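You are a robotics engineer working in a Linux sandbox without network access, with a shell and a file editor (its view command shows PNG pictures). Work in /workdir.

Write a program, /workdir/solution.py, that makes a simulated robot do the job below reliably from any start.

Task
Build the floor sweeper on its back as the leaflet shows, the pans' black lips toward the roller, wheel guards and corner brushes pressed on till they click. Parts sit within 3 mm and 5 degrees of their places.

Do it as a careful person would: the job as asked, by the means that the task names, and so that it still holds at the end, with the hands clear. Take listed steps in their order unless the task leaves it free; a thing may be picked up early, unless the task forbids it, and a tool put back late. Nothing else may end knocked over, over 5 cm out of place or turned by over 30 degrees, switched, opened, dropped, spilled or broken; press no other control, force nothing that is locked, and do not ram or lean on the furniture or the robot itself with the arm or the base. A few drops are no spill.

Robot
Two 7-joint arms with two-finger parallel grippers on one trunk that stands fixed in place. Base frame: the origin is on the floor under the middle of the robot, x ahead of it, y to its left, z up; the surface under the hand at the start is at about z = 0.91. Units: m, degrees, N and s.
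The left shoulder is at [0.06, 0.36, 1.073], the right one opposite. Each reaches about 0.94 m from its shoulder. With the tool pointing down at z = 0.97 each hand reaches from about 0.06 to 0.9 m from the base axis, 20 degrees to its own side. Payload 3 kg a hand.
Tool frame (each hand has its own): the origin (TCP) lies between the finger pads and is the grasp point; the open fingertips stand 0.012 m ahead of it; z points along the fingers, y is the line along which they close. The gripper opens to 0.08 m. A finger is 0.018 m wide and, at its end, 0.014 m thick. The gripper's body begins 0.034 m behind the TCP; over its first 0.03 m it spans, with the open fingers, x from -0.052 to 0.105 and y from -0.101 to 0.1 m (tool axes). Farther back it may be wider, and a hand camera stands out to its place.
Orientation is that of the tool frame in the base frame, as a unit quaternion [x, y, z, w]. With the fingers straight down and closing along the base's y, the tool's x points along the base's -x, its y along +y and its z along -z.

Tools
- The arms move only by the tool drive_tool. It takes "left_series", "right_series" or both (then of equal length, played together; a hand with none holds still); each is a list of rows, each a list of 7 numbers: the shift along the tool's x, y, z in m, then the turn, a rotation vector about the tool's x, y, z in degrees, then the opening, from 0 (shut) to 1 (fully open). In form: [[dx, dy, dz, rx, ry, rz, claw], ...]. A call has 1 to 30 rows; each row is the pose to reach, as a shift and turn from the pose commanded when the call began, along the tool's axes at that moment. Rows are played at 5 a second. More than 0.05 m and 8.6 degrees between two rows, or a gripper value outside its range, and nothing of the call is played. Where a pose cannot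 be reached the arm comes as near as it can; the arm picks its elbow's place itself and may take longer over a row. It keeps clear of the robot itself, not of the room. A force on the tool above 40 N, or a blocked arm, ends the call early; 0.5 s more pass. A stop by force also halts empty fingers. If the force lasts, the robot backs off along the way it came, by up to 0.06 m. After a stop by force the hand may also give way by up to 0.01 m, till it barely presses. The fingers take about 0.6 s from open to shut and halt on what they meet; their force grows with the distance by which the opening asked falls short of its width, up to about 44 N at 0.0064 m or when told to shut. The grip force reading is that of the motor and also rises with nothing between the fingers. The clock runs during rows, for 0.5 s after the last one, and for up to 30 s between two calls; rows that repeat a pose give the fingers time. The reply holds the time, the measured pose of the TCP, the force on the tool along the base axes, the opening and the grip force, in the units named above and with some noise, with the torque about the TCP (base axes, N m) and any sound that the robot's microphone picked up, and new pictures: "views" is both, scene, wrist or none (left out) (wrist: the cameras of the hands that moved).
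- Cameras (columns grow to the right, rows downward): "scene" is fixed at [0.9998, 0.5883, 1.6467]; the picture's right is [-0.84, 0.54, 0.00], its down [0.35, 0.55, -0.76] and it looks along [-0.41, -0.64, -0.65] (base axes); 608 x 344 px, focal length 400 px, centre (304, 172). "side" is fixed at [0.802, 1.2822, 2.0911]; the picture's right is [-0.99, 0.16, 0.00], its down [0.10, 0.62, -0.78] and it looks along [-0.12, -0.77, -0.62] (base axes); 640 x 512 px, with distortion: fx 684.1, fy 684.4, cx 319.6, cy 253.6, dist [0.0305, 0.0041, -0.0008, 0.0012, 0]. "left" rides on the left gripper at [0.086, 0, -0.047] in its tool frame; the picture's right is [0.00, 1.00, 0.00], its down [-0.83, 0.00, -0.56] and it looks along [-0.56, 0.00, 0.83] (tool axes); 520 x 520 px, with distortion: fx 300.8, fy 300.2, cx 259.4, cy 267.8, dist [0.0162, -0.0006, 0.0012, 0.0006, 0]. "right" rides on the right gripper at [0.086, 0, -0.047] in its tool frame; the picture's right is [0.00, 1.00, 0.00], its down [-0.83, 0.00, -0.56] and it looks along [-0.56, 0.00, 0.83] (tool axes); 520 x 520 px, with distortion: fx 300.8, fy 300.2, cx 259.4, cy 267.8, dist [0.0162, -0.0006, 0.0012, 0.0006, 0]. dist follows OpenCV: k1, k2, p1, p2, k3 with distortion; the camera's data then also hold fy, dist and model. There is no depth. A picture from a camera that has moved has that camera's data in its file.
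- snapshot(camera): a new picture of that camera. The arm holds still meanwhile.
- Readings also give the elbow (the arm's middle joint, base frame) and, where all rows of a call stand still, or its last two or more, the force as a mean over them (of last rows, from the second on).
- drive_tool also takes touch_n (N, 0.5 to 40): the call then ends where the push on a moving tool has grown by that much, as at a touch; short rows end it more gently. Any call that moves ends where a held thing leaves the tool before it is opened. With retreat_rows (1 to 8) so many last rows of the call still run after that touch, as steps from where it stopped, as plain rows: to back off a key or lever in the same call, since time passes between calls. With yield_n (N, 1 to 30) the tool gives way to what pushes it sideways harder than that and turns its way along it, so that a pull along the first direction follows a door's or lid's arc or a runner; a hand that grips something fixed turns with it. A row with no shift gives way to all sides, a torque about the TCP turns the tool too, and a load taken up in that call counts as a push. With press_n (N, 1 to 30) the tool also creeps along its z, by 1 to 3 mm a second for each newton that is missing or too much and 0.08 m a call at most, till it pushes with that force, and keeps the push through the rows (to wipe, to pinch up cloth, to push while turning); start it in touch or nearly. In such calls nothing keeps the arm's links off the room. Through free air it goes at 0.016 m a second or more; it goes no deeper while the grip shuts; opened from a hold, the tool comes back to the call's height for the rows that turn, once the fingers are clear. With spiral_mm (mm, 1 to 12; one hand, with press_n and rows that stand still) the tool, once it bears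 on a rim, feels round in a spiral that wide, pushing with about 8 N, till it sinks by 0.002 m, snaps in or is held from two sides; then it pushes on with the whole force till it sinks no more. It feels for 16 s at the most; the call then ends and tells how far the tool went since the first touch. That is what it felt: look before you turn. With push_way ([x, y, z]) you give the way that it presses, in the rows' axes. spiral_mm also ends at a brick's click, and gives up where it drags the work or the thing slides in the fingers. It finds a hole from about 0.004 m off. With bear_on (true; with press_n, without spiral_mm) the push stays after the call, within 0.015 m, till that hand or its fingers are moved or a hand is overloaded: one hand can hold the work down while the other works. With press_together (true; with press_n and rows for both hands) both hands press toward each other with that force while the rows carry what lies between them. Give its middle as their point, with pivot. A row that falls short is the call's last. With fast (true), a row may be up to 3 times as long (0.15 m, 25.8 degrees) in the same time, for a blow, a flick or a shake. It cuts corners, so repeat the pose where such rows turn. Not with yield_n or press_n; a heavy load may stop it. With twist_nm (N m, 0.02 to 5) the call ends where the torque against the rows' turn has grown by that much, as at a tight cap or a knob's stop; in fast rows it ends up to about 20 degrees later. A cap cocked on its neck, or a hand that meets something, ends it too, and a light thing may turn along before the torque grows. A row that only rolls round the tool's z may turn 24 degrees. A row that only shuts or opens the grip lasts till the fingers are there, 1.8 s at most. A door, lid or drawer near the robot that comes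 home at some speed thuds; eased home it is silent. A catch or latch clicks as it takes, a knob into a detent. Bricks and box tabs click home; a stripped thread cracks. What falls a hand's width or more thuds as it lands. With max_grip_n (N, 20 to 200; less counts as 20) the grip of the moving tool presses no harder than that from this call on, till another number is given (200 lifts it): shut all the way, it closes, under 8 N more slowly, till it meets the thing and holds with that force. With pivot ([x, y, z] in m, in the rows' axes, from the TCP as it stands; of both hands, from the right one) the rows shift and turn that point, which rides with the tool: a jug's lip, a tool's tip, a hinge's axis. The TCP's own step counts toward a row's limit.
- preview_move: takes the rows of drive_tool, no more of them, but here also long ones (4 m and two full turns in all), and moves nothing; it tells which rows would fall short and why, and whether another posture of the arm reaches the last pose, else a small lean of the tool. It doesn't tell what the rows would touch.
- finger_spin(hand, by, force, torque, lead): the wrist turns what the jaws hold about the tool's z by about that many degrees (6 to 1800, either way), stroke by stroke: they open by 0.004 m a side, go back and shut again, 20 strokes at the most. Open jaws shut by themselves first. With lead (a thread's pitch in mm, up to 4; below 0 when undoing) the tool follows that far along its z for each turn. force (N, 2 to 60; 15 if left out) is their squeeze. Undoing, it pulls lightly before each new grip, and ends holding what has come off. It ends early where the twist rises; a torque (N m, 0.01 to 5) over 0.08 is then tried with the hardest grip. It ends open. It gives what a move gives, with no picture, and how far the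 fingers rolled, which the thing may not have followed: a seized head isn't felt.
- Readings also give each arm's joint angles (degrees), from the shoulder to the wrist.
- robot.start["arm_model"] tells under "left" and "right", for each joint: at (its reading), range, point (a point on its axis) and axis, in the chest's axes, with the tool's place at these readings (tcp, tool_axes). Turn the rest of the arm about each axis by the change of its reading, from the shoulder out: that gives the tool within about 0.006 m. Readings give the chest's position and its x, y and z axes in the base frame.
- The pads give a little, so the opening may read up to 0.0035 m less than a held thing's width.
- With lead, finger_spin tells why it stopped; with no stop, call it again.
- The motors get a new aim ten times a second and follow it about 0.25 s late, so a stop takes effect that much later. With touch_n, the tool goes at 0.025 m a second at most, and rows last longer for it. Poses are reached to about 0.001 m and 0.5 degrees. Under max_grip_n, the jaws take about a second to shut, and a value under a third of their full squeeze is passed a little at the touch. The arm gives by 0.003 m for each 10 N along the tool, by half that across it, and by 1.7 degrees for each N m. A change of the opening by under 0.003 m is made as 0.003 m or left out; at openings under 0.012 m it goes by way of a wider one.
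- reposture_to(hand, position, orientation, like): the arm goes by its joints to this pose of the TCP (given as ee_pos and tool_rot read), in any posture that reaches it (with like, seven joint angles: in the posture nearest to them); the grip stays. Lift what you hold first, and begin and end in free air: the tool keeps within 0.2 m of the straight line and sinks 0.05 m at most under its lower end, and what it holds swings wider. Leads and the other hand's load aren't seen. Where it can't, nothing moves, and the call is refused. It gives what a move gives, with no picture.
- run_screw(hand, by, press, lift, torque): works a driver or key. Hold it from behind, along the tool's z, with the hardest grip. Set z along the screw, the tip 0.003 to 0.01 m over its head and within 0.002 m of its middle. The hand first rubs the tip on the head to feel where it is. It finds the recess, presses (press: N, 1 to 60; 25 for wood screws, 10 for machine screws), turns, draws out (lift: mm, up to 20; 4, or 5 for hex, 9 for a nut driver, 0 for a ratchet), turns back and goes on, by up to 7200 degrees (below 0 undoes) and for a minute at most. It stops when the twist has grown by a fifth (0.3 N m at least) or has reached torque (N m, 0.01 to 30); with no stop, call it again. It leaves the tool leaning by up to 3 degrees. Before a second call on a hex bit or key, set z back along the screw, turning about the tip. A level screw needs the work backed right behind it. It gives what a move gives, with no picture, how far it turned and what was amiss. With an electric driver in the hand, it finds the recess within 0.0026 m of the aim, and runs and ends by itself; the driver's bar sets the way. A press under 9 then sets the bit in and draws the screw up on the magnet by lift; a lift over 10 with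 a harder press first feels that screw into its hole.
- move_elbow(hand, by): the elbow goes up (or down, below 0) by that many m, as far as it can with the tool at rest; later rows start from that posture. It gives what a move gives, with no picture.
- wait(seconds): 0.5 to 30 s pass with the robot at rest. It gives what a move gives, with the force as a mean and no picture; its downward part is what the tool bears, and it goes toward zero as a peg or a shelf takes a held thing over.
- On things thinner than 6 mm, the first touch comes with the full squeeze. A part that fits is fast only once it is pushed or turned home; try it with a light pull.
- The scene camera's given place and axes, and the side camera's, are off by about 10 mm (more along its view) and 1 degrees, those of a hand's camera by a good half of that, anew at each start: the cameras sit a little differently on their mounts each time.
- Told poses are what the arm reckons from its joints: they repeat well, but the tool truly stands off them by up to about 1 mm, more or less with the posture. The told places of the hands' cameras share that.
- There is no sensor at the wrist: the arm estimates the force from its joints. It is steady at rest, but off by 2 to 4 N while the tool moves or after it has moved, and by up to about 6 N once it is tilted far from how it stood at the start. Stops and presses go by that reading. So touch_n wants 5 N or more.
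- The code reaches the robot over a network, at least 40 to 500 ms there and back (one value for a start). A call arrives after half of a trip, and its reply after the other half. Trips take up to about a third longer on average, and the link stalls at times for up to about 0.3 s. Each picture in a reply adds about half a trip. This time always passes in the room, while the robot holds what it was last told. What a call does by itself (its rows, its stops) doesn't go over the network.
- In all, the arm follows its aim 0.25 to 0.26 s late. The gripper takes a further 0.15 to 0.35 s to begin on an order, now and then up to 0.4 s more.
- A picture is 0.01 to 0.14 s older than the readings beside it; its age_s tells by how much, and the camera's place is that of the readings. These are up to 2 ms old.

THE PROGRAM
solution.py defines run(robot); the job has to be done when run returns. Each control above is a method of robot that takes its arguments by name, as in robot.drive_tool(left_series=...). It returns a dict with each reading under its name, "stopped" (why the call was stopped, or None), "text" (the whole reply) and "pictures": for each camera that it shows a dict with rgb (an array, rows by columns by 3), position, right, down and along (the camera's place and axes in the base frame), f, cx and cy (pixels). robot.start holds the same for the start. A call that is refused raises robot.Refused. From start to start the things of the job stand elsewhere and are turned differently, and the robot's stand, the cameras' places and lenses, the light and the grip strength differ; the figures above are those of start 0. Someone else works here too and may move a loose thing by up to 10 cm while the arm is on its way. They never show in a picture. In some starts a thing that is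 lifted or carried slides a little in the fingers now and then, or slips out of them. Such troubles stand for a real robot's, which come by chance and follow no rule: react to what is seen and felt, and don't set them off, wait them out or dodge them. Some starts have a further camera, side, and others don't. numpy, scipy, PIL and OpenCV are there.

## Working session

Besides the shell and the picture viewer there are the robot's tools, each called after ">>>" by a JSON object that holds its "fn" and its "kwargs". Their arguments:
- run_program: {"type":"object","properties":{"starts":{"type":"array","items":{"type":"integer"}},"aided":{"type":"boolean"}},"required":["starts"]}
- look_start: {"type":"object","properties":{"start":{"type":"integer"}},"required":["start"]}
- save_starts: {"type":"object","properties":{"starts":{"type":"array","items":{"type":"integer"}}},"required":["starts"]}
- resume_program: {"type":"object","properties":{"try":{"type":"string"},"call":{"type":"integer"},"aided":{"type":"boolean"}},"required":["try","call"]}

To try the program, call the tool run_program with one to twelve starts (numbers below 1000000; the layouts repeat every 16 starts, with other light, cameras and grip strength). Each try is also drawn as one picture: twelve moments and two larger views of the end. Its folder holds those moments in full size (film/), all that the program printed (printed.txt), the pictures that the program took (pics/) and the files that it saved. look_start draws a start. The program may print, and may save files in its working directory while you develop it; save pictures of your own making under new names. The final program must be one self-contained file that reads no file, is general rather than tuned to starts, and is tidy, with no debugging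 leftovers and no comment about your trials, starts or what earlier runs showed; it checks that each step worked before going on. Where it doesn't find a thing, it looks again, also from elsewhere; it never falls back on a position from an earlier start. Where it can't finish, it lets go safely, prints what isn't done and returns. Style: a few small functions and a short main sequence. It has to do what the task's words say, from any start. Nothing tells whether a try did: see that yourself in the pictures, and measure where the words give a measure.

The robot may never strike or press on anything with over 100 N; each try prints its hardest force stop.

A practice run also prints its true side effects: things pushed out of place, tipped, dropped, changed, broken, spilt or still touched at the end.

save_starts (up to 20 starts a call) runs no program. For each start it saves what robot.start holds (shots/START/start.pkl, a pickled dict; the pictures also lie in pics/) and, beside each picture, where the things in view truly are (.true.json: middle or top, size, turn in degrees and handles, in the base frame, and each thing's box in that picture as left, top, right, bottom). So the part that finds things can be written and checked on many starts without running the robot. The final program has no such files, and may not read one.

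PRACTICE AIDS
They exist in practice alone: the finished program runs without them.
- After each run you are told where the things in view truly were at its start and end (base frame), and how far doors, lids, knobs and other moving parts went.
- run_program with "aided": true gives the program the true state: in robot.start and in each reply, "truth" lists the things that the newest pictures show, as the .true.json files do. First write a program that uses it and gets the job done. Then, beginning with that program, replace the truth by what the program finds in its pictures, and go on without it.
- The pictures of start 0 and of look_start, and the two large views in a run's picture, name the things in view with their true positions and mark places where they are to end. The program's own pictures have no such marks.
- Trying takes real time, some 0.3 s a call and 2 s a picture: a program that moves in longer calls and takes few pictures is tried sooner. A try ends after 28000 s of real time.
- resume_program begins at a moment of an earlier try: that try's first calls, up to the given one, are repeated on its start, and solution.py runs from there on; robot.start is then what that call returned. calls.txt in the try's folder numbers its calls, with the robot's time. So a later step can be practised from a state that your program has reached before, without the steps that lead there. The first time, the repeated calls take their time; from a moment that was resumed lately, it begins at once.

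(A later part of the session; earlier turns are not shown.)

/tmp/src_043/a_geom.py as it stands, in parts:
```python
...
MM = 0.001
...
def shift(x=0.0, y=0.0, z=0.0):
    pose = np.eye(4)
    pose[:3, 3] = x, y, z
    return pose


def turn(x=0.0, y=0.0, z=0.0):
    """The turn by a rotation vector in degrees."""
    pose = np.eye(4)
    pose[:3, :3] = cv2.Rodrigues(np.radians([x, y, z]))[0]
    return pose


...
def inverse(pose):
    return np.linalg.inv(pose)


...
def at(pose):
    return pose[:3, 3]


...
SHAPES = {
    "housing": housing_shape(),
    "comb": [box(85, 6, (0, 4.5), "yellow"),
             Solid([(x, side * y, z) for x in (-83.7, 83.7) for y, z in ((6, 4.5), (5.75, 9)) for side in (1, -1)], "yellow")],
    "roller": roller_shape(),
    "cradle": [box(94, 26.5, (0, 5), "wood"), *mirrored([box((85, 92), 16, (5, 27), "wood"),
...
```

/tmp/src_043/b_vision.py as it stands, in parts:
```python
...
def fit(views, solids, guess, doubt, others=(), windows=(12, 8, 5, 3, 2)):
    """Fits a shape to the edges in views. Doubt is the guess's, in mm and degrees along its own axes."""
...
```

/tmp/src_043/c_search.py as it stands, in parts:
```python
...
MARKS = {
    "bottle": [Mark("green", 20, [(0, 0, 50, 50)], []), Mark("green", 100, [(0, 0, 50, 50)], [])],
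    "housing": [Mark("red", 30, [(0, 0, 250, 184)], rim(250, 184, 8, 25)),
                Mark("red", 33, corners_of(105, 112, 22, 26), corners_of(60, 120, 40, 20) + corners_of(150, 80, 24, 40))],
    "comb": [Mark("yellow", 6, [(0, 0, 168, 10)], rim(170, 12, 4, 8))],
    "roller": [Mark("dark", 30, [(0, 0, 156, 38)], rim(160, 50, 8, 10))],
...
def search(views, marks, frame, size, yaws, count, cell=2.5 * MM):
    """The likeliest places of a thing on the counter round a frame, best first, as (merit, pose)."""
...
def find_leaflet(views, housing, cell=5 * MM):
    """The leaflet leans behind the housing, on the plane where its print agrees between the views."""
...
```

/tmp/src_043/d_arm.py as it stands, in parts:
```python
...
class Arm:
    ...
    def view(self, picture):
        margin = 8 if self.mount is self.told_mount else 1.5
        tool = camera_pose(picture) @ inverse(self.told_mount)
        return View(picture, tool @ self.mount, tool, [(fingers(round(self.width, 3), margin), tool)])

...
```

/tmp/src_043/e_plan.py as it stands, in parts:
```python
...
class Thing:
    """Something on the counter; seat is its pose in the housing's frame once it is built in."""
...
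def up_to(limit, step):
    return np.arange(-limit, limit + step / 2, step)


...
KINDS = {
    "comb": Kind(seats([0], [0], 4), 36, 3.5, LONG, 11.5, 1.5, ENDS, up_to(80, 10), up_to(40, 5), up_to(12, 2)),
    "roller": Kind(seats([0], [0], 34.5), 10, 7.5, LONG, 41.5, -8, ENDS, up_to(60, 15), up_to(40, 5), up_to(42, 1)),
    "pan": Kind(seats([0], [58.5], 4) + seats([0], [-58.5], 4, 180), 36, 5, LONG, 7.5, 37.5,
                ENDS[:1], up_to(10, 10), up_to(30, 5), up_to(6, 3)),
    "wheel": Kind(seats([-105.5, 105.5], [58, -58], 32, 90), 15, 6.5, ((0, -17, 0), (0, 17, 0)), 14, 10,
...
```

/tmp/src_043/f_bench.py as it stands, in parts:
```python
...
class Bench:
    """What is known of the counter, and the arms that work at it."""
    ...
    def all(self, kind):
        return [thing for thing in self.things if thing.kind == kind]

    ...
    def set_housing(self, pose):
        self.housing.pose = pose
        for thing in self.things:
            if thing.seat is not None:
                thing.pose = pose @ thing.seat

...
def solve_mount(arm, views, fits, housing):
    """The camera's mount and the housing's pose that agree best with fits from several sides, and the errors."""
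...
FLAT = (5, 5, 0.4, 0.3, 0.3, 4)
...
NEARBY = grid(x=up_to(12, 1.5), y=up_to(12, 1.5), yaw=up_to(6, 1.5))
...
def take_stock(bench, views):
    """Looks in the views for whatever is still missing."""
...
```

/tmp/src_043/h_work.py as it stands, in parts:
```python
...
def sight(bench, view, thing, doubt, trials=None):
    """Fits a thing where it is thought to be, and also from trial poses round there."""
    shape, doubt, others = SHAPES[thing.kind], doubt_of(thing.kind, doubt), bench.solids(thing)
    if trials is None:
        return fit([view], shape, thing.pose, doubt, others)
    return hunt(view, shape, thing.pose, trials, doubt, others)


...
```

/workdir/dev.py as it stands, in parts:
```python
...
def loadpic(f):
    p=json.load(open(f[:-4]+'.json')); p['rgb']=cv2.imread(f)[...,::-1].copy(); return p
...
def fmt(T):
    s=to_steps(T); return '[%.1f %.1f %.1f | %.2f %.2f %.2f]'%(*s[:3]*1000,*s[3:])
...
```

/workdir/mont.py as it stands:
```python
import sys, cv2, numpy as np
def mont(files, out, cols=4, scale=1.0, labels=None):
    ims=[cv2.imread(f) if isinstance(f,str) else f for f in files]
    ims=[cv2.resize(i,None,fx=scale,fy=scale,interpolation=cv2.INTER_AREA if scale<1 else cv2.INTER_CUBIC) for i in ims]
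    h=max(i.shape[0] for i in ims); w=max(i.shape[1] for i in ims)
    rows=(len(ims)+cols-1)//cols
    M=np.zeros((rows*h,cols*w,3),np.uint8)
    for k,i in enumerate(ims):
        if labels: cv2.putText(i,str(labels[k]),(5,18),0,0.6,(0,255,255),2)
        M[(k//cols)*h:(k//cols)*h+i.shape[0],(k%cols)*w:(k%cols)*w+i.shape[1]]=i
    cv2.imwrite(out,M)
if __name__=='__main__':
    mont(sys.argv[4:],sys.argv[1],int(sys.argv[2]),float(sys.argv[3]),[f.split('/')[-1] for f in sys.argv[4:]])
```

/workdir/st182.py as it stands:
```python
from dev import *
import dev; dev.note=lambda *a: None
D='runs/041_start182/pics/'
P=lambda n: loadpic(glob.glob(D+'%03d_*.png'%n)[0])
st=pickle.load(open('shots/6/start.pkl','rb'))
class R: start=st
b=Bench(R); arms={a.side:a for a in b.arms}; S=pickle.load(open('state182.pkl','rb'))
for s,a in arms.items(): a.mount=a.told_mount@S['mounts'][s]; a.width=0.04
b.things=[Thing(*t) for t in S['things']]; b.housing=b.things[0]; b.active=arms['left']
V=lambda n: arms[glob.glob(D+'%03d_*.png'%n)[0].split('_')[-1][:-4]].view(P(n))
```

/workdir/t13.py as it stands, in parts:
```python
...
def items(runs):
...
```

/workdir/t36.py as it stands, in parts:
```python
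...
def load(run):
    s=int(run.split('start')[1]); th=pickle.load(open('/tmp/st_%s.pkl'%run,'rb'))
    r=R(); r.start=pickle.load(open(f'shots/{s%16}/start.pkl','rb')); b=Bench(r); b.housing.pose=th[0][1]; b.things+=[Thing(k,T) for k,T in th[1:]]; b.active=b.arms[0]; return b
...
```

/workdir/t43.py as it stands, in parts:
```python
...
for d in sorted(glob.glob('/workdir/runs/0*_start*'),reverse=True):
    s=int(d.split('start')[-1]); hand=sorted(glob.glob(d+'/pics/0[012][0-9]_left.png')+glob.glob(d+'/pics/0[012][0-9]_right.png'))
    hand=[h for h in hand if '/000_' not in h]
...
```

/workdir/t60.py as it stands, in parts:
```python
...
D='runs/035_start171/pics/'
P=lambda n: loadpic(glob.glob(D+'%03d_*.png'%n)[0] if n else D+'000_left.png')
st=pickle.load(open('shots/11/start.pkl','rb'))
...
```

>>> {"fn": "run_program", "kwargs": {"starts": [187,188,189,190,191,192,193,194,195,196,197,198]}}

```text
start 187: the program ran to its end; ended at 804 s after 335 calls; force stops 0; side effects: none; picture: runs/043_start187/film.png
truly, at the start (base frame, m): red sweeper housing middle [0.613, 0.096, 0.934], turned -131.0 degrees; yellow comb middle [0.831, 0.238, 0.914], turned -126.0 degrees; brush roller middle [0.874, 0.182, 0.94], turned -137.0 degrees; grey dust pan middle [0.75, 0.353, 0.934], turned -135.0 degrees; grey dust pan middle [0.782, 0.281, 0.934], turned -135.0 degrees; sweeper wheel middle [0.3, -0.062, 0.942], turned -134.0 degrees; sweeper wheel middle [0.355, -0.115, 0.942], turned -134.0 degrees; sweeper wheel middle [0.409, -0.168, 0.942], turned -134.0 degrees; sweeper wheel middle [0.464, -0.221, 0.942], turned -134.0 degrees; black wheel guard middle [0.49, -0.038, 0.917], turned -134.0 degrees; black wheel guard middle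 [0.421, -0.071, 0.917], turned -133.0 degrees; corner brush middle [0.76, -0.007, 0.922], turned 1.0 degrees; corner brush middle [0.518, -0.166, 0.922], turned 52.0 degrees; corner brush middle [0.716, -0.058, 0.922], turned 26.0 degrees; corner brush middle [0.577, -0.196, 0.922], turned 138.0 degrees; sweeper leaflet middle [0.801, -0.175, 1.043], turned -136.0 degrees
truly, at the end (base frame, m): red sweeper housing middle [0.62, 0.092, 0.934], turned -132.0 degrees; yellow comb middle [0.62, 0.093, 0.918], turned -132.0 degrees; brush roller middle [0.621, 0.092, 0.945], turned -132.0 degrees; grey dust pan middle [0.577, 0.131, 0.938], turned 48.0 degrees; grey dust pan middle [0.664, 0.054, 0.938], turned -132.0 degrees; sweeper wheel middle [0.648, 0.208, 0.942], turned -132.0 degrees; sweeper wheel middle [0.594, -0.026, 0.942], turned -132.0 degrees; sweeper wheel middle [0.733, 0.132, 0.942], turned -131.0 degrees; sweeper wheel middle [0.507, 0.052, 0.942], turned -132.0 degrees; black wheel guard middle [0.69, 0.17, 0.957], turned -132.0 degrees; black wheel guard middle [0.55, 0.013, 0.957], turned -132.0 degrees; corner brush middle [0.636, -0.063, 0.954], turned 5.0 degrees; corner brush middle [0.776, 0.093, 0.954], turned 114.0 degrees; corner brush middle [0.464, 0.09, 0.954], turned 27.0 degrees; corner brush middle [0.605, 0.247, 0.954], turned 139.0 degrees
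truly, parts that move: top sink unit drawer slides from 0 (shut) to 475 (open) mm: 0 at the start, 0 to 0 on the way, 0 at the end
looking again: the pan is not where it was
the sweeper is built

start 188: the program ran to its end; ended at 703 s after 298 calls; force stops 0; side effects: none; picture: runs/043_start188/film.png
truly, at the start (base frame, m): red sweeper housing middle [0.462, 0.454, 0.934], turned -91.0 degrees; yellow comb middle [0.508, 0.726, 0.914], turned -87.0 degrees; brush roller middle [0.651, 0.683, 0.94], turned -93.0 degrees; grey dust pan middle [0.343, 0.695, 0.934], turned -84.0 degrees; grey dust pan middle [0.449, 0.705, 0.934], turned 92.0 degrees; sweeper wheel middle [0.379, 0.095, 0.942], turned -87.0 degrees; sweeper wheel middle [0.455, 0.099, 0.942], turned -87.0 degrees; sweeper wheel middle [0.531, 0.103, 0.942], turned -87.0 degrees; sweeper wheel middle [0.606, 0.108, 0.942], turned -87.0 degrees; black wheel guard middle [0.448, 0.283, 0.917], turned -87.0 degrees; black wheel guard middle [0.426, 0.199, 0.917], turned -84.0 degrees; corner brush middle [0.647, 0.357, 0.922], turned 90.0 degrees; corner brush middle [0.642, 0.21, 0.922], turned 132.0 degrees; corner brush middle [0.599, 0.271, 0.922], turned 3.0 degrees; corner brush middle [0.653, 0.469, 0.922], turned 113.0 degrees; wheel rack middle [0.493, 0.101, 0.928], turned -87.0 degrees
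truly, at the end (base frame, m): red sweeper housing middle [0.466, 0.456, 0.934], turned -90.0 degrees; yellow comb middle [0.466, 0.457, 0.918], turned -90.0 degrees; brush roller middle [0.467, 0.457, 0.945], turned -90.0 degrees; grey dust pan middle [0.524, 0.457, 0.938], turned -90.0 degrees; grey dust pan middle [0.408, 0.457, 0.938], turned 90.0 degrees; sweeper wheel middle [0.409, 0.352, 0.942], turned -90.0 degrees; sweeper wheel middle [0.409, 0.562, 0.942], turned -90.0 degrees; sweeper wheel middle [0.525, 0.562, 0.942], turned -90.0 degrees; sweeper wheel middle [0.524, 0.351, 0.942], turned -90.0 degrees; black wheel guard middle [0.466, 0.562, 0.957], turned -90.0 degrees; black wheel guard middle [0.466, 0.351, 0.957], turned -90.0 degrees; corner brush middle [0.581, 0.351, 0.954], turned 94.0 degrees; corner brush middle [0.351, 0.562, 0.954], turned 157.0 degrees; corner brush middle [0.351, 0.352, 0.954], turned 3.0 degrees; corner brush middle [0.581, 0.561, 0.954], turned 130.0 degrees
truly, parts that move: top sink unit drawer slides from 0 (shut) to 475 (open) mm: 0 at the start, 0 to 0 on the way, 0 at the end
the sweeper is built

start 189: the program ran to its end; ended at 703 s after 317 calls; force stops 0; side effects: none; picture: runs/043_start189/film.png
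truly, at the start (base frame, m): red sweeper housing middle [0.598, 0.036, 0.934], turned -137.0 degrees; yellow comb middle [0.885, 0.065, 0.914], turned 49.0 degrees; brush roller middle [0.854, 0.132, 0.94], turned -130.0 degrees; grey dust pan middle [0.736, 0.288, 0.934], turned -121.0 degrees; grey dust pan middle [0.805, 0.204, 0.934], turned -132.0 degrees; sweeper wheel middle [0.31, -0.169, 0.942], turned -130.0 degrees; sweeper wheel middle [0.368, -0.218, 0.942], turned -130.0 degrees; sweeper wheel middle [0.426, -0.268, 0.942], turned -130.0 degrees; sweeper wheel middle [0.484, -0.317, 0.942], turned -130.0 degrees; black wheel guard middle [0.465, -0.08, 0.917], turned -136.0 degrees; black wheel guard middle [0.408, -0.116, 0.917], turned -136.0 degrees; corner brush middle [0.552, -0.282, 0.922], turned -19.0 degrees; corner brush middle [0.513, -0.224, 0.922], turned -146.0 degrees; corner brush middle [0.601, -0.234, 0.922], turned -53.0 degrees; corner brush middle [0.665, -0.165, 0.922], turned -41.0 degrees; wheel rack middle [0.397, -0.243, 0.928], turned -130.0 degrees
truly, at the end (base frame, m): red sweeper housing middle [0.599, 0.037, 0.934], turned -138.0 degrees; yellow comb middle [0.599, 0.037, 0.918], turned 42.0 degrees; brush roller middle [0.6, 0.037, 0.945], turned -138.0 degrees; grey dust pan middle [0.638, -0.006, 0.938], turned -138.0 degrees; grey dust pan middle [0.561, 0.08, 0.938], turned 42.0 degrees; sweeper wheel middle [0.639, 0.15, 0.942], turned -138.0 degrees; sweeper wheel middle [0.559, -0.077, 0.942], turned -138.0 degrees; sweeper wheel middle [0.717, 0.064, 0.942], turned -139.0 degrees; sweeper wheel middle [0.482, 0.009, 0.942], turned -138.0 degrees; black wheel guard middle [0.678, 0.107, 0.957], turned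 -138.0 degrees; black wheel guard middle [0.521, -0.033, 0.957], turned -138.0 degrees; corner brush middle [0.598, -0.119, 0.954], turned 90.0 degrees; corner brush middle [0.754, 0.021, 0.954], turned -98.0 degrees; corner brush middle [0.601, 0.193, 0.954], turned 99.0 degrees; corner brush middle [0.444, 0.053, 0.954], turned 85.0 degrees
truly, parts that move: top sink unit drawer slides from 0 (shut) to 475 (open) mm: 0 at the start, 0 to 0 on the way, 0 at the end
the sweeper is built

start 190: the program ran to its end; ended at 725 s after 326 calls; force stops 0; side effects: none; picture: runs/043_start190/film.png
truly, at the start (base frame, m): red sweeper housing middle [0.634, 0.023, 0.934], turned -134.0 degrees; yellow comb middle [0.855, 0.147, 0.914], turned -132.0 degrees; brush roller middle [0.913, 0.101, 0.94], turned -130.0 degrees; grey dust pan middle [0.739, 0.255, 0.934], turned -134.0 degrees; grey dust pan middle [0.798, 0.195, 0.934], turned -128.0 degrees; sweeper wheel middle [0.302, -0.164, 0.942], turned -131.0 degrees; sweeper wheel middle [0.36, -0.214, 0.942], turned -131.0 degrees; sweeper wheel middle [0.418, -0.263, 0.942], turned -131.0 degrees; sweeper wheel middle [0.475, -0.313, 0.942], turned -131.0 degrees; black wheel guard middle [0.461, -0.064, 0.917], turned -135.0 degrees; black wheel guard middle [0.414, -0.13, 0.917], turned -128.0 degrees; corner brush middle [0.773, -0.09, 0.922], turned -63.0 degrees; corner brush middle [0.549, -0.242, 0.922], turned 63.0 degrees; corner brush middle [0.687, -0.167, 0.922], turned -54.0 degrees; corner brush middle [0.581, -0.182, 0.922], turned 64.0 degrees; wheel rack middle [0.389, -0.239, 0.928], turned -131.0 degrees
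truly, at the end (base frame, m): red sweeper housing middle [0.64, 0.023, 0.934], turned -134.0 degrees; yellow comb middle [0.641, 0.023, 0.918], turned -134.0 degrees; brush roller middle [0.641, 0.022, 0.945], turned -134.0 degrees; grey dust pan middle [0.599, 0.063, 0.938], turned 46.0 degrees; grey dust pan middle [0.682, -0.017, 0.938], turned -134.0 degrees; sweeper wheel middle [0.756, 0.058, 0.942], turned -134.0 degrees; sweeper wheel middle [0.609, -0.093, 0.942], turned -134.0 degrees; sweeper wheel middle [0.526, -0.012, 0.942], turned -133.0 degrees; sweeper wheel middle [0.673, 0.139, 0.942], turned -134.0 degrees; black wheel guard middle [0.567, -0.053, 0.957], turned -134.0 degrees; black wheel guard middle [0.714, 0.098, 0.957], turned -134.0 degrees; corner brush middle [0.484, 0.027, 0.954], turned 75.0 degrees; corner brush middle [0.631, 0.178, 0.954], turned 99.0 degrees; corner brush middle [0.796, 0.018, 0.954], turned -50.0 degrees; corner brush middle [0.65, -0.133, 0.954], turned 82.0 degrees
truly, parts that move: top sink unit drawer slides from 0 (shut) to 475 (open) mm: 0 at the start, 0 to 0 on the way, 0 at the end
the sweeper is built

start 191: the program ran to its end; ended at 860 s after 340 calls; force stops 0; side effects: none; picture: runs/043_start191/film.png
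truly, at the start (base frame, m): red sweeper housing middle [0.641, 0.074, 0.934], turned -132.0 degrees; yellow comb middle [0.877, 0.192, 0.914], turned -135.0 degrees; brush roller middle [0.926, 0.141, 0.94], turned -141.0 degrees; grey dust pan middle [0.761, 0.287, 0.934], turned -138.0 degrees; grey dust pan middle [0.845, 0.246, 0.934], turned -130.0 degrees; sweeper wheel middle [0.328, -0.104, 0.942], turned -133.0 degrees; sweeper wheel middle [0.384, -0.156, 0.942], turned -133.0 degrees; sweeper wheel middle [0.439, -0.208, 0.942], turned -133.0 degrees; sweeper wheel middle [0.495, -0.26, 0.942], turned -133.0 degrees; black wheel guard middle [0.488, -0.026, 0.917], turned -140.0 degrees; black wheel guard middle [0.433, -0.094, 0.917], turned -140.0 degrees; corner brush middle [0.735, -0.102, 0.922], turned -110.0 degrees; corner brush middle [0.628, -0.207, 0.922], turned 18.0 degrees; corner brush middle [0.683, -0.145, 0.922], turned 42.0 degrees; corner brush middle [0.552, -0.164, 0.922], turned 37.0 degrees; sweeper leaflet middle [0.84, -0.225, 1.043], turned -135.0 degrees
truly, at the end (base frame, m): red sweeper housing middle [0.642, 0.07, 0.934], turned -132.0 degrees; yellow comb middle [0.642, 0.07, 0.918], turned -132.0 degrees; brush roller middle [0.643, 0.07, 0.945], turned -132.0 degrees; grey dust pan middle [0.599, 0.109, 0.938], turned 48.0 degrees; grey dust pan middle [0.685, 0.031, 0.938], turned -132.0 degrees; sweeper wheel middle [0.67, 0.186, 0.942], turned -133.0 degrees; sweeper wheel middle [0.614, -0.048, 0.942], turned -132.0 degrees; sweeper wheel middle [0.756, 0.108, 0.942], turned -132.0 degrees; sweeper wheel middle [0.528, 0.03, 0.942], turned -132.0 degrees; black wheel guard middle [0.571, -0.008, 0.957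], turned -132.0 degrees; black wheel guard middle [0.713, 0.148, 0.957], turned -132.0 degrees; corner brush middle [0.656, -0.085, 0.954], turned -80.0 degrees; corner brush middle [0.797, 0.07, 0.954], turned 32.0 degrees; corner brush middle [0.486, 0.069, 0.954], turned 87.0 degrees; corner brush middle [0.627, 0.225, 0.954], turned 65.0 degrees
truly, parts that move: top sink unit drawer slides from 0 (shut) to 475 (open) mm: 0 at the start, 0 to 0 on the way, 0 at the end
the sweeper is built

start 192: the program ran to its end; ended at 827 s after 350 calls; force stops 0; side effects: none; picture: runs/043_start192/film.png
truly, at the start (base frame, m): red sweeper housing middle [0.655, -0.087, 0.934], turned -135.0 degrees; yellow comb middle [0.878, 0.051, 0.914], turned -135.0 degrees; brush roller middle [0.926, 0.001, 0.94], turned -125.0 degrees; grey dust pan middle [0.748, 0.162, 0.934], turned -132.0 degrees; grey dust pan middle [0.851, 0.102, 0.934], turned -134.0 degrees; sweeper wheel middle [0.317, -0.248, 0.942], turned -135.0 degrees; sweeper wheel middle [0.37, -0.302, 0.942], turned -135.0 degrees; sweeper wheel middle [0.424, -0.356, 0.942], turned -135.0 degrees; sweeper wheel middle [0.477, -0.41, 0.942], turned -135.0 degrees; black wheel guard middle [0.49, -0.173, 0.917], turned -136.0 degrees; black wheel guard middle [0.434, -0.24, 0.917], turned -139.0 degrees; corner brush middle [0.827, -0.151, 0.922], turned 18.0 degrees; corner brush middle [0.694, -0.296, 0.922], turned 76.0 degrees; corner brush middle [0.594, -0.341, 0.922], turned 177.0 degrees; corner brush middle [0.591, -0.504, 0.922], turned 22.0 degrees; wheel rack middle [0.397, -0.329, 0.928], turned -135.0 degrees
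truly, at the end (base frame, m): red sweeper housing middle [0.659, -0.085, 0.934], turned -135.0 degrees; yellow comb middle [0.659, -0.085, 0.918], turned -136.0 degrees; brush roller middle [0.659, -0.085, 0.945], turned -135.0 degrees; grey dust pan middle [0.618, -0.044, 0.938], turned 45.0 degrees; grey dust pan middle [0.699, -0.127, 0.938], turned -136.0 degrees; sweeper wheel middle [0.544, -0.118, 0.942], turned -135.0 degrees; sweeper wheel middle [0.693, 0.03, 0.942], turned -135.0 degrees; sweeper wheel middle [0.775, -0.052, 0.942], turned -135.0 degrees; sweeper wheel middle [0.624, -0.2, 0.942], turned 45.0 degrees; black wheel guard middle [0.734, -0.011, 0.957], turned -135.0 degrees; black wheel guard middle [0.584, -0.16, 0.957], turned -135.0 degrees; corner brush middle [0.503, -0.077, 0.954], turned 142.0 degrees; corner brush middle [0.665, -0.241, 0.954], turned -148.0 degrees; corner brush middle [0.652, 0.07, 0.954], turned -143.0 degrees; corner brush middle [0.814, -0.093, 0.954], turned 4.0 degrees; wheel rack middle [0.397, -0.328, 0.928], turned -136.0 degrees
truly, parts that move: top sink unit drawer slides from 0 (shut) to 475 (open) mm: 0 at the start, 0 to 0 on the way, 0 at the end
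looking again: the fingers missed the pan
the sweeper is built

start 193: the program ran to its end; ended at 716 s after 336 calls; force stops 0; side effects: none; picture: runs/043_start193/film.png
truly, at the start (base frame, m): red sweeper housing middle [0.637, 0.072, 0.934], turned -133.0 degrees; yellow comb middle [0.86, 0.204, 0.914], turned -121.0 degrees; brush roller middle [0.954, 0.109, 0.94], turned -113.0 degrees; grey dust pan middle [0.755, 0.331, 0.934], turned -135.0 degrees; grey dust pan middle [0.808, 0.27, 0.934], turned 41.0 degrees; sweeper wheel middle [0.343, -0.122, 0.942], turned -134.0 degrees; sweeper wheel middle [0.398, -0.174, 0.942], turned -134.0 degrees; sweeper wheel middle [0.453, -0.227, 0.942], turned -134.0 degrees; sweeper wheel middle [0.508, -0.279, 0.942], turned -134.0 degrees; black wheel guard middle [0.508, -0.044, 0.917], turned -133.0 degrees; black wheel guard middle [0.445, -0.086, 0.917], turned -132.0 degrees; corner brush middle [0.635, -0.189, 0.922], turned -176.0 degrees; corner brush middle [0.582, -0.157, 0.922], turned 50.0 degrees; corner brush middle [0.749, -0.057, 0.922], turned -71.0 degrees; corner brush middle [0.543, -0.212, 0.922], turned 22.0 degrees; sweeper leaflet middle [0.817, -0.216, 1.043], turned -135.0 degrees
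truly, at the end (base frame, m): red sweeper housing middle [0.636, 0.071, 0.934], turned -134.0 degrees; yellow comb middle [0.637, 0.072, 0.918], turned -134.0 degrees; brush roller middle [0.637, 0.071, 0.945], turned -134.0 degrees; grey dust pan middle [0.679, 0.032, 0.938], turned -134.0 degrees; grey dust pan middle [0.595, 0.111, 0.938], turned 46.0 degrees; sweeper wheel middle [0.522, 0.035, 0.942], turned -134.0 degrees; sweeper wheel middle [0.605, -0.044, 0.942], turned -134.0 degrees; sweeper wheel middle [0.752, 0.108, 0.942], turned -134.0 degrees; sweeper wheel middle [0.668, 0.188, 0.942], turned -134.0 degrees; black wheel guard middle [0.709, 0.148, 0.957], turned -133.0 degrees; black wheel guard middle [0.563, -0.005, 0.957], turned -134.0 degrees; corner brush middle [0.792, 0.068, 0.954], turned -178.0 degrees; corner brush middle [0.647, -0.084, 0.954], turned 71.0 degrees; corner brush middle [0.481, 0.075, 0.954], turned 64.0 degrees; corner brush middle [0.626, 0.227, 0.954], turned 84.0 degrees
truly, parts that move: top sink unit drawer slides from 0 (shut) to 475 (open) mm: 0 at the start, 0 to 0 on the way, 0 at the end
the sweeper is built

start 194: the program ran to its end; ended at 1148 s after 455 calls; force stops 0; side effects: none; picture: runs/043_start194/film.png
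truly, at the start (base frame, m): red sweeper housing middle [0.662, 0.002, 0.934], turned -134.0 degrees; yellow comb middle [0.766, -0.135, 0.914], turned -141.0 degrees; brush roller middle [0.909, 0.099, 0.94], turned -115.0 degrees; grey dust pan middle [0.756, 0.235, 0.934], turned -129.0 degrees; grey dust pan middle [0.827, 0.173, 0.934], turned -135.0 degrees; sweeper wheel middle [0.352, -0.198, 0.942], turned -135.0 degrees; sweeper wheel middle [0.406, -0.251, 0.942], turned -135.0 degrees; sweeper wheel middle [0.46, -0.305, 0.942], turned -135.0 degrees; sweeper wheel middle [0.514, -0.359, 0.942], turned -135.0 degrees; black wheel guard middle [0.52, -0.121, 0.917], turned -125.0 degrees; black wheel guard middle [0.437, -0.166, 0.917], turned -142.0 degrees; corner brush middle [0.614, -0.265, 0.922], turned 114.0 degrees; corner brush middle [0.657, -0.429, 0.922], turned 7.0 degrees; corner brush middle [0.677, -0.227, 0.922], turned 136.0 degrees; corner brush middle [0.554, -0.294, 0.922], turned 160.0 degrees; wheel rack middle [0.433, -0.279, 0.928], turned -135.0 degrees
truly, at the end (base frame, m): red sweeper housing middle [0.66, -0.002, 0.934], turned -134.0 degrees; yellow comb middle [0.66, -0.002, 0.918], turned -134.0 degrees; brush roller middle [0.661, -0.001, 0.945], turned -134.0 degrees; grey dust pan middle [0.703, -0.042, 0.938], turned -134.0 degrees; grey dust pan middle [0.619, 0.039, 0.938], turned 46.0 degrees; sweeper wheel middle [0.628, -0.119, 0.942], turned -134.0 degrees; sweeper wheel middle [0.545, -0.037, 0.942], turned -134.0 degrees; sweeper wheel middle [0.693, 0.113, 0.942], turned -134.0 degrees; sweeper wheel middle [0.776, 0.032, 0.942], turned -134.0 degrees; black wheel guard middle [0.52, -0.121, 0.917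], turned -125.0 degrees; black wheel guard middle [0.528, -0.114, 0.931], turned -136.0 degrees; corner brush middle [0.614, -0.265, 0.922], turned 114.0 degrees; corner brush middle [0.657, -0.429, 0.922], turned 7.0 degrees; corner brush middle [0.677, -0.227, 0.922], turned 136.0 degrees; corner brush middle [0.554, -0.294, 0.922], turned 160.0 degrees
truly, parts that move: top sink unit drawer slides from 0 (shut) to 475 (open) mm: 0 at the start, 0 to 0 on the way, 0 at the end
looking again: the roller is not where it was
looking again: the left arm was stopped on its way: stopped in row 12 (left hand): the held thing left the tool; the commanded pose is now the measured one
looking again: no guard is to be seen
looking again: no guard is to be seen
looking again: no guard is to be seen
looking again: no guard is to be seen
looking again: no guard is to be seen
looking again: no guard is to be seen
looking again: no guard is to be seen
looking again: no guard is to be seen
looking again: no guard is to be seen
not done: guard, brush

start 195: the program ran to its end; ended at 798 s after 336 calls; force stops 0; side effects: none; picture: runs/043_start195/film.png
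truly, at the start (base frame, m): red sweeper housing middle [0.634, 0.001, 0.934], turned -137.0 degrees; yellow comb middle [0.877, 0.141, 0.914], turned -137.0 degrees; brush roller middle [0.922, 0.023, 0.94], turned -139.0 degrees; grey dust pan middle [0.761, 0.238, 0.934], turned -127.0 degrees; grey dust pan middle [0.808, 0.16, 0.934], turned -136.0 degrees; sweeper wheel middle [0.34, -0.175, 0.942], turned -136.0 degrees; sweeper wheel middle [0.393, -0.23, 0.942], turned -136.0 degrees; sweeper wheel middle [0.446, -0.285, 0.942], turned -136.0 degrees; sweeper wheel middle [0.498, -0.34, 0.942], turned -136.0 degrees; black wheel guard middle [0.495, -0.102, 0.917], turned -134.0 degrees; black wheel guard middle [0.446, -0.161, 0.917], turned -129.0 degrees; corner brush middle [0.548, -0.257, 0.922], turned 162.0 degrees; corner brush middle [0.807, -0.108, 0.922], turned -144.0 degrees; corner brush middle [0.645, -0.239, 0.922], turned -27.0 degrees; corner brush middle [0.572, -0.432, 0.922], turned -59.0 degrees; wheel rack middle [0.42, -0.258, 0.928], turned -136.0 degrees
truly, at the end (base frame, m): red sweeper housing middle [0.636, 0.001, 0.934], turned -137.0 degrees; yellow comb middle [0.637, 0.002, 0.918], turned -137.0 degrees; brush roller middle [0.637, 0.001, 0.945], turned -137.0 degrees; grey dust pan middle [0.677, -0.04, 0.938], turned -137.0 degrees; grey dust pan middle [0.597, 0.044, 0.938], turned 43.0 degrees; sweeper wheel middle [0.52, -0.029, 0.942], turned -137.0 degrees; sweeper wheel middle [0.599, -0.113, 0.942], turned -137.0 degrees; sweeper wheel middle [0.753, 0.031, 0.942], turned -137.0 degrees; sweeper wheel middle [0.674, 0.116, 0.942], turned -137.0 degrees; black wheel guard middle [0.713, 0.074, 0.957],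 turned -137.0 degrees; black wheel guard middle [0.56, -0.071, 0.957], turned -137.0 degrees; corner brush middle [0.792, -0.01, 0.954], turned -33.0 degrees; corner brush middle [0.639, -0.154, 0.954], turned -12.0 degrees; corner brush middle [0.634, 0.157, 0.954], turned 14.0 degrees; corner brush middle [0.481, 0.013, 0.954], turned 59.0 degrees
truly, parts that move: top sink unit drawer slides from 0 (shut) to 475 (open) mm: 0 at the start, 0 to 0 on the way, 0 at the end
looking again: the brush is not where it was
the sweeper is built

start 196: the program ran to its end; ended at 756 s after 311 calls; force stops 0; side effects: none; picture: runs/043_start196/film.png
truly, at the start (base frame, m): red sweeper housing middle [0.454, 0.467, 0.934], turned -92.0 degrees; yellow comb middle [0.576, 0.715, 0.914], turned -92.0 degrees; brush roller middle [0.645, 0.667, 0.94], turned -94.0 degrees; grey dust pan middle [0.354, 0.706, 0.934], turned -84.0 degrees; grey dust pan middle [0.459, 0.721, 0.934], turned -72.0 degrees; sweeper wheel middle [0.385, 0.129, 0.942], turned -92.0 degrees; sweeper wheel middle [0.461, 0.126, 0.942], turned -92.0 degrees; sweeper wheel middle [0.537, 0.124, 0.942], turned -92.0 degrees; sweeper wheel middle [0.613, 0.122, 0.942], turned -92.0 degrees; black wheel guard middle [0.436, 0.293, 0.917], turned -86.0 degrees; black wheel guard middle [0.415, 0.21, 0.917], turned -86.0 degrees; corner brush middle [0.567, 0.24, 0.922], turned 85.0 degrees; corner brush middle [0.633, 0.255, 0.922], turned 136.0 degrees; corner brush middle [0.662, 0.358, 0.922], turned 171.0 degrees; corner brush middle [0.647, 0.495, 0.922], turned -40.0 degrees; wheel rack middle [0.5, 0.125, 0.928], turned -92.0 degrees
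truly, at the end (base frame, m): red sweeper housing middle [0.458, 0.472, 0.934], turned -93.0 degrees; yellow comb middle [0.458, 0.472, 0.918], turned -93.0 degrees; brush roller middle [0.458, 0.473, 0.945], turned -93.0 degrees; grey dust pan middle [0.4, 0.475, 0.938], turned 87.0 degrees; grey dust pan middle [0.515, 0.47, 0.938], turned -93.0 degrees; sweeper wheel middle [0.405, 0.581, 0.942], turned -93.0 degrees; sweeper wheel middle [0.51, 0.364, 0.942], turned -93.0 degrees; sweeper wheel middle [0.395, 0.37, 0.942], turned -93.0 degrees; sweeper wheel middle [0.521, 0.575, 0.942], turned -93.0 degrees; black wheel guard middle [0.452, 0.367, 0.957], turned -92.0 degrees; black wheel guard middle [0.463, 0.578, 0.957], turned -93.0 degrees; corner brush middle [0.567, 0.361, 0.954], turned 115.0 degrees; corner brush middle [0.578, 0.571, 0.954], turned 108.0 degrees; corner brush middle [0.348, 0.583, 0.954], turned -171.0 degrees; corner brush middle [0.338, 0.373, 0.954], turned -30.0 degrees
truly, parts that move: top sink unit drawer slides from 0 (shut) to 475 (open) mm: 0 at the start, 0 to 0 on the way, 0 at the end; soap dispenser pump slides from 0 (shut) to 13 (open) mm: -0 at the start, -0 to -0 on the way, -0 at the end
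looking again: the brush is not where it was
the sweeper is built

start 197: the program ran to its end; ended at 823 s after 335 calls; force stops 0; side effects: none; picture: runs/043_start197/film.png
truly, at the start (base frame, m): red sweeper housing middle [0.581, -0.003, 0.934], turned -140.0 degrees; yellow comb middle [0.906, 0.006, 0.914], turned -126.0 degrees; brush roller middle [0.857, 0.073, 0.94], turned -135.0 degrees; grey dust pan middle [0.689, 0.237, 0.934], turned -134.0 degrees; grey dust pan middle [0.805, 0.136, 0.934], turned -131.0 degrees; sweeper wheel middle [0.271, -0.205, 0.942], turned -132.0 degrees; sweeper wheel middle [0.328, -0.256, 0.942], turned -132.0 degrees; sweeper wheel middle [0.385, -0.306, 0.942], turned -132.0 degrees; sweeper wheel middle [0.441, -0.357, 0.942], turned -132.0 degrees; black wheel guard middle [0.429, -0.112, 0.917], turned -129.0 degrees; black wheel guard middle [0.354, -0.157, 0.917], turned -140.0 degrees; corner brush middle [0.526, -0.206, 0.922], turned 43.0 degrees; corner brush middle [0.468, -0.255, 0.922], turned 38.0 degrees; corner brush middle [0.674, -0.163, 0.922], turned 112.0 degrees; corner brush middle [0.565, -0.255, 0.922], turned 53.0 degrees; sweeper leaflet middle [0.722, -0.325, 1.043], turned -137.0 degrees
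truly, at the end (base frame, m): red sweeper housing middle [0.59, -0.001, 0.934], turned -141.0 degrees; yellow comb middle [0.591, 0.0, 0.918], turned -141.0 degrees; brush roller middle [0.591, -0.001, 0.945], turned -141.0 degrees; grey dust pan middle [0.554, 0.044, 0.938], turned 39.0 degrees; grey dust pan middle [0.627, -0.046, 0.938], turned -141.0 degrees; sweeper wheel middle [0.709, 0.02, 0.942], turned -140.0 degrees; sweeper wheel middle [0.635, 0.11, 0.942], turned -141.0 degrees; sweeper wheel middle [0.473, -0.022, 0.942], turned -141.0 degrees; sweeper wheel middle [0.546, -0.112, 0.942], turned -141.0 degrees; black wheel guard middle [0.672, 0.065, 0.957], turned -141.0 degrees; black wheel guard middle [0.508, -0.068, 0.957], turned -141.0 degrees; corner brush middle [0.436, 0.022, 0.954], turned 56.0 degrees; corner brush middle [0.581, -0.157, 0.954], turned 93.0 degrees; corner brush middle [0.744, -0.024, 0.954], turned -103.0 degrees; corner brush middle [0.6, 0.154, 0.954], turned 74.0 degrees
truly, parts that move: top sink unit drawer slides from 0 (shut) to 475 (open) mm: 0 at the start, 0 to 0 on the way, 0 at the end
the sweeper is built

start 198: the program ran to its end; ended at 756 s after 318 calls; force stops 0; side effects: none; picture: runs/043_start198/film.png
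truly, at the start (base frame, m): red sweeper housing middle [0.723, 0.059, 0.934], turned -138.0 degrees; yellow comb middle [0.915, 0.2, 0.914], turned -141.0 degrees; brush roller middle [0.966, 0.158, 0.94], turned -132.0 degrees; grey dust pan middle [0.79, 0.347, 0.934], turned -140.0 degrees; grey dust pan middle [0.884, 0.283, 0.934], turned -129.0 degrees; sweeper wheel middle [0.418, -0.097, 0.942], turned -142.0 degrees; sweeper wheel middle [0.465, -0.157, 0.942], turned -142.0 degrees; sweeper wheel middle [0.511, -0.217, 0.942], turned -142.0 degrees; sweeper wheel middle [0.558, -0.277, 0.942], turned -142.0 degrees; black wheel guard middle [0.576, -0.044, 0.917], turned -132.0 degrees; black wheel guard middle [0.47, -0.037, 0.917], turned -137.0 degrees; corner brush middle [0.572, 0.159, 0.922], turned -77.0 degrees; corner brush middle [0.59, -0.166, 0.922], turned 40.0 degrees; corner brush middle [0.674, -0.155, 0.922], turned 51.0 degrees; corner brush middle [0.639, -0.213, 0.922], turned 44.0 degrees; wheel rack middle [0.488, -0.188, 0.928], turned -142.0 degrees
truly, at the end (base frame, m): red sweeper housing middle [0.724, 0.061, 0.934], turned -137.0 degrees; yellow comb middle [0.724, 0.061, 0.918], turned -137.0 degrees; brush roller middle [0.724, 0.061, 0.945], turned -137.0 degrees; grey dust pan middle [0.685, 0.104, 0.938], turned 43.0 degrees; grey dust pan middle [0.764, 0.018, 0.938], turned -137.0 degrees; sweeper wheel middle [0.607, 0.032, 0.942], turned -137.0 degrees; sweeper wheel middle [0.762, 0.175, 0.942], turned -137.0 degrees; sweeper wheel middle [0.686, -0.053, 0.942], turned -137.0 degrees; sweeper wheel middle [0.841, 0.09, 0.942], turned -137.0 degrees; black wheel guard middle [0.646, -0.011, 0.957], turned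 -137.0 degrees; black wheel guard middle [0.801, 0.132, 0.957], turned -137.0 degrees; corner brush middle [0.723, 0.216, 0.954], turned -65.0 degrees; corner brush middle [0.569, 0.074, 0.954], turned 104.0 degrees; corner brush middle [0.725, -0.095, 0.954], turned 47.0 degrees; corner brush middle [0.879, 0.047, 0.954], turned 12.0 degrees
truly, parts that move: top sink unit drawer slides from 0 (shut) to 475 (open) mm: 0 at the start, 0 to 0 on the way, 0 at the end
the sweeper is built
```

```bash
cd /workdir; P=runs/043_start194/pics; ls $P | grep png | tr '\n' ' ' | sed 's/_left.png/L/g; s/_right.png/R/g'; echo; grep -n "" runs/043_start194/calls.txt | sed -n 215,262p | cut -d: -f2 | tr '\n' ';'; grep -n "def guard_shape" -A12 src/a_geom.py
```

```text
000L 000R 000_scene.png 000_side.png 003_scene.png 007R 010R 014R 018R 021R 023R 027R 029R 032R 035R 037R 040R 042R 045R 047R 052L 055L 057L 061L 063L 066L 068L 070L 073L 077R 083R 085R 093R 099L 103L 107L 110L 120L 123L 125L 127L 129L 132L 135L 140L 144L 150L 152L 158L 161L 168L 171L 176L 180L 186L 188L 194L 197L 202L 205L 210L 213L 218L 221L 226L 229L 236L 239L 244L 247L 252L 255L 260L 265L 267L 269L 273L 275L 279L 281L 283L 285L 289R 291R 293R 295R 297R 300R 302R 305R 307R 309R 311R 313R 315R 319L 321L 323L 325L 328L 330L 332L 334L 336L 340R 342R 344R 346R 348R 351R 353R 355R 357R 359R 361R 363R 365R 369L 372L 374L 376L 378L 380L 382L 384L 386L 390R 393R 395R 397R 399R 401R 403R 405R 407R 409R 411R 413R 415R 420L 422L 424L 426L 428L 430L 432L 434L 436L 441R 443R 445R 447R 449R 451R 453R 455R 457R 459R 461R 463R 465R 470L 472L 474L 476L 478L 480L 482L 484L 486L 490R 492R 494R 497R 499R 501R 
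215 576.1 s drive_tool;216 578.3 s drive_tool;217 579.7 s drive_tool;218 579.9 s snapshot;219 584.6 s drive_tool;220 584.7 s snapshot;221 586.2 s drive_tool;222 589.0 s drive_tool;223 590.5 s drive_tool;224 592.7 s drive_tool;225 592.9 s snapshot;226 596.5 s drive_tool;227 598.0 s drive_tool;228 599.4 s drive_tool;229 603.9 s drive_tool;230 604.0 s snapshot;231 609.6 s drive_tool;232 609.7 s snapshot;233 613.2 s drive_tool;234 613.4 s snapshot;235 618.7 s drive_tool;236 621.2 s drive_tool;237 621.4 s snapshot;238 624.1 s drive_tool;239 624.3 s snapshot;240 659.4 s drive_tool;241 660.6 s drive_tool;242 660.8 s snapshot;243 663.9 s drive_tool;244 664.1 s snapshot;245 666.2 s drive_tool;246 666.3 s snapshot;247 669.3 s drive_tool;248 669.4 s snapshot;249 674.4 s drive_tool;250 680.2 s drive_tool;251 681.2 s drive_tool;252 681.4 s snapshot;253 684.6 s drive_tool;254 684.7 s snapshot;255 686.8 s drive_tool;256 687.0 s snapshot;257 689.4 s drive_tool;258 689.5 s snapshot;259 691.8 s drive_tool;260 692.0 s snapshot;261 694.5 s drive_tool;262 694.6 s snapshot;162:def guard_shape():
163-    return [*mirrored([box((10, 23.5), 92, (0, 4), "black")], 0), *mirrored([box(10, (83, 92), (0, 4), "black")], 1),
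164-            box(10, 33.3, (0, 4), "black"), box(14, 16.5, (4, 14), "black")]
165-
166-
167-def pan_shape():
168-    return [box(85, 28.5, (34, 36), "grey"), *mirrored([box((83, 85), 28.5, (0, 34), "grey")], 0),
169-            box(83, (26.5, 28.5), (0, 34), "grey"), box(83, (-24, 26.5), (0, 2), "plain"),
170-            box(21, 3.5, (36, 47.5), "grey"), box(77.5, (-28.6, -21.5), (33.9, 36.2), "black")]
171-
172-
173-def wheel_shape():
174-    return [lathe(1, [(-7, 22.5), (-5.5, 24), (5.5, 24), (7, 22.5)], "tyre"),
```

View /workdir/runs/043_start194/film.png

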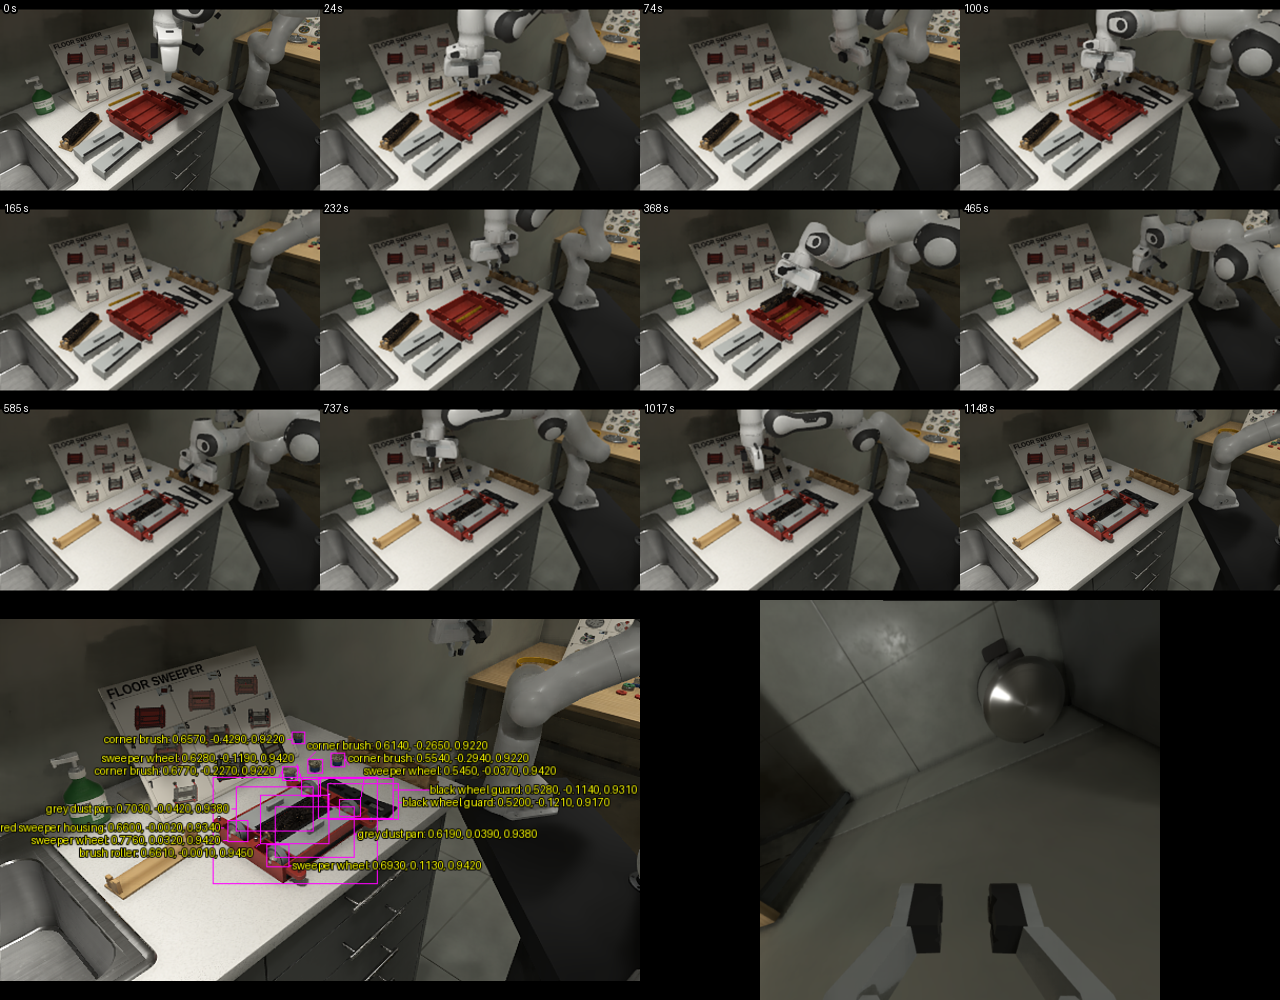

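```bash
cd /workdir; P=runs/043_start194/pics; python3 mont.py /tmp/m.png 3 1 $P/260_left.png $P/265_left.png $P/267_left.png $P/269_left.png $P/273_left.png $P/275_left.png
cat > t82.py <<'E'
# offline state of start 194 after the slip, from the pictures of run 043
from dev import *
import dev; dev.note=lambda *a: None
D='runs/043_start194/pics/'
P=lambda n: loadpic(glob.glob(D+'%03d_*.png'%n)[0])
st=pickle.load(open('shots/2/start.pkl','rb'))
class R: start=st
b=Bench(R); arms={a.side:a for a in b.arms}
H0=shift(0.662,0.002,0.91)@turn(z=-134)
H0=H0 if H0[:2,1]@at(H0)[:2]>0 else H0@turn(z=180)
shape=SHAPES['housing']
for side,ns in (('right',(7,10,14,18,21,23)),('left',(52,55,57,61,63))):
    arm=arms[side]; views=[arm.view(P(n)) for n in ns]; H=H0
    g=[search([v],MARKS['housing'],H,(0.22,0.22),up_to(8,2),1,4*MM)[0][1] for v in views]
    fits=[fit([v],shape,q,(10,10,10,1.5,1.5,3),windows=(20,14,10,6,3,2)) for v,q in zip(views,g)]
    for _ in range(2):
        good=[k for k in range(len(fits)) if fits[k].score>0.75*max(f.score for f in fits)]
        arm.mount,H,err=solve_mount(arm,[views[k] for k in good],[fits[k] for k in good],H)
        views=[arm.view(v.picture) for v in views]; fits=[fit([v],shape,H,(3,3,3,1,1,1),windows=(8,5,3,2)) for v in views]
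    print(side,fmt(inverse(arm.told_mount)@arm.mount),fmt(H),err.round(2),[round(float(f.score),2) for f in fits])
b.set_housing(H)
lv=[arms['right'].view(P(n)) for n in (27,29,32)]
b.things.append(Thing('leaflet',find_leaflet(lv,H)))
m,pose=search(lv,MARKS['bottle'],H@shift(y=0.25),(0.55,0.25),[0],1,5*MM)[0]; print(m)
if m>0.4: b.things.append(Thing('bottle',pose))
views=[arms['right'].view(P(n)) for n in (7,10,14,18,21,23,27,29,32,35,37,40,42,45,47)]+[arms['left'].view(P(n)) for n in (52,55,57,61,63,66,68,70,73)]
take_stock(b,views)
for k in ('comb','roller','pan','wheel'):
    for p,s in zip(b.all(k),KINDS[k].seats): p.seat=s
b.set_housing(H); v=arms['left'].view(P(265)); f=sight(b,v,b.housing,FLAT,H@NEARBY); print(f.score,fmt(f.pose)); b.set_housing(f.pose)
print([(t.kind,fmt(inverse(b.housing.pose)@t.pose)) for t in b.things if t.seat is None])
pickle.dump(dict(mounts={s:inverse(a.told_mount)@a.mount for s,a in arms.items()},things=[(t.kind,t.pose,t.seat,t.clicked) for t in b.things]),open('/workdir/state194.pkl','wb'))
E
python3 t82.py; sed 's/041_start182/043_start194/; s/shots\/6/shots\/2/; s/state182/state194/' st182.py > st194.py
```

```text
right [-1.7 3.6 8.0 | 0.10 -0.17 0.04] [661.8 2.0 910.0 | -0.00 -0.00 -134.45] [0.19 0.2  0.15 0.15 0.19 0.14] [0.92, 0.89, 0.91, 0.93, 0.94, 0.94]
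left [2.8 -2.8 4.7 | 0.05 0.29 0.50] [662.6 1.2 910.0 | -0.00 -0.00 -134.45] [0.23 0.15 0.09 0.23 0.11] [0.89, 0.92, 0.9, 0.92, 0.96]
0.7308818
0.8339974043282253 [660.5 -3.3 910.0 | -0.05 -0.01 -134.35]
[('housing', '[-0.0 0.0 0.0 | -0.00 0.00 0.00]'), ('leaflet', '[35.8 233.3 0.0 | 0.01 0.04 -0.09]'), ('bottle', '[-244.1 303.7 0.2 | 0.01 0.04 -0.09]'), ('rack', '[355.9 29.6 -0.2 | 0.18 -0.09 -90.56]'), ('cradle', '[-245.7 106.8 0.4 | 0.01 0.11 19.14]'), ('guard', '[274.3 -46.3 -0.2 | 0.09 0.08 -7.83]'), ('guard', '[183.2 -18.7 -0.0 | 0.10 0.02 8.84]'), ('brush', '[149.0 167.9 -0.1 | -0.01 0.03 -90.09]'), ('brush', '[221.4 149.1 -0.1 | -0.03 0.04 -90.09]'), ('brush', '[307.7 294.7 -0.1 | -0.03 0.03 -90.09]'), ('brush', '[284.4 126.7 -0.2 | -0.04 0.05 -90.09]')]
```

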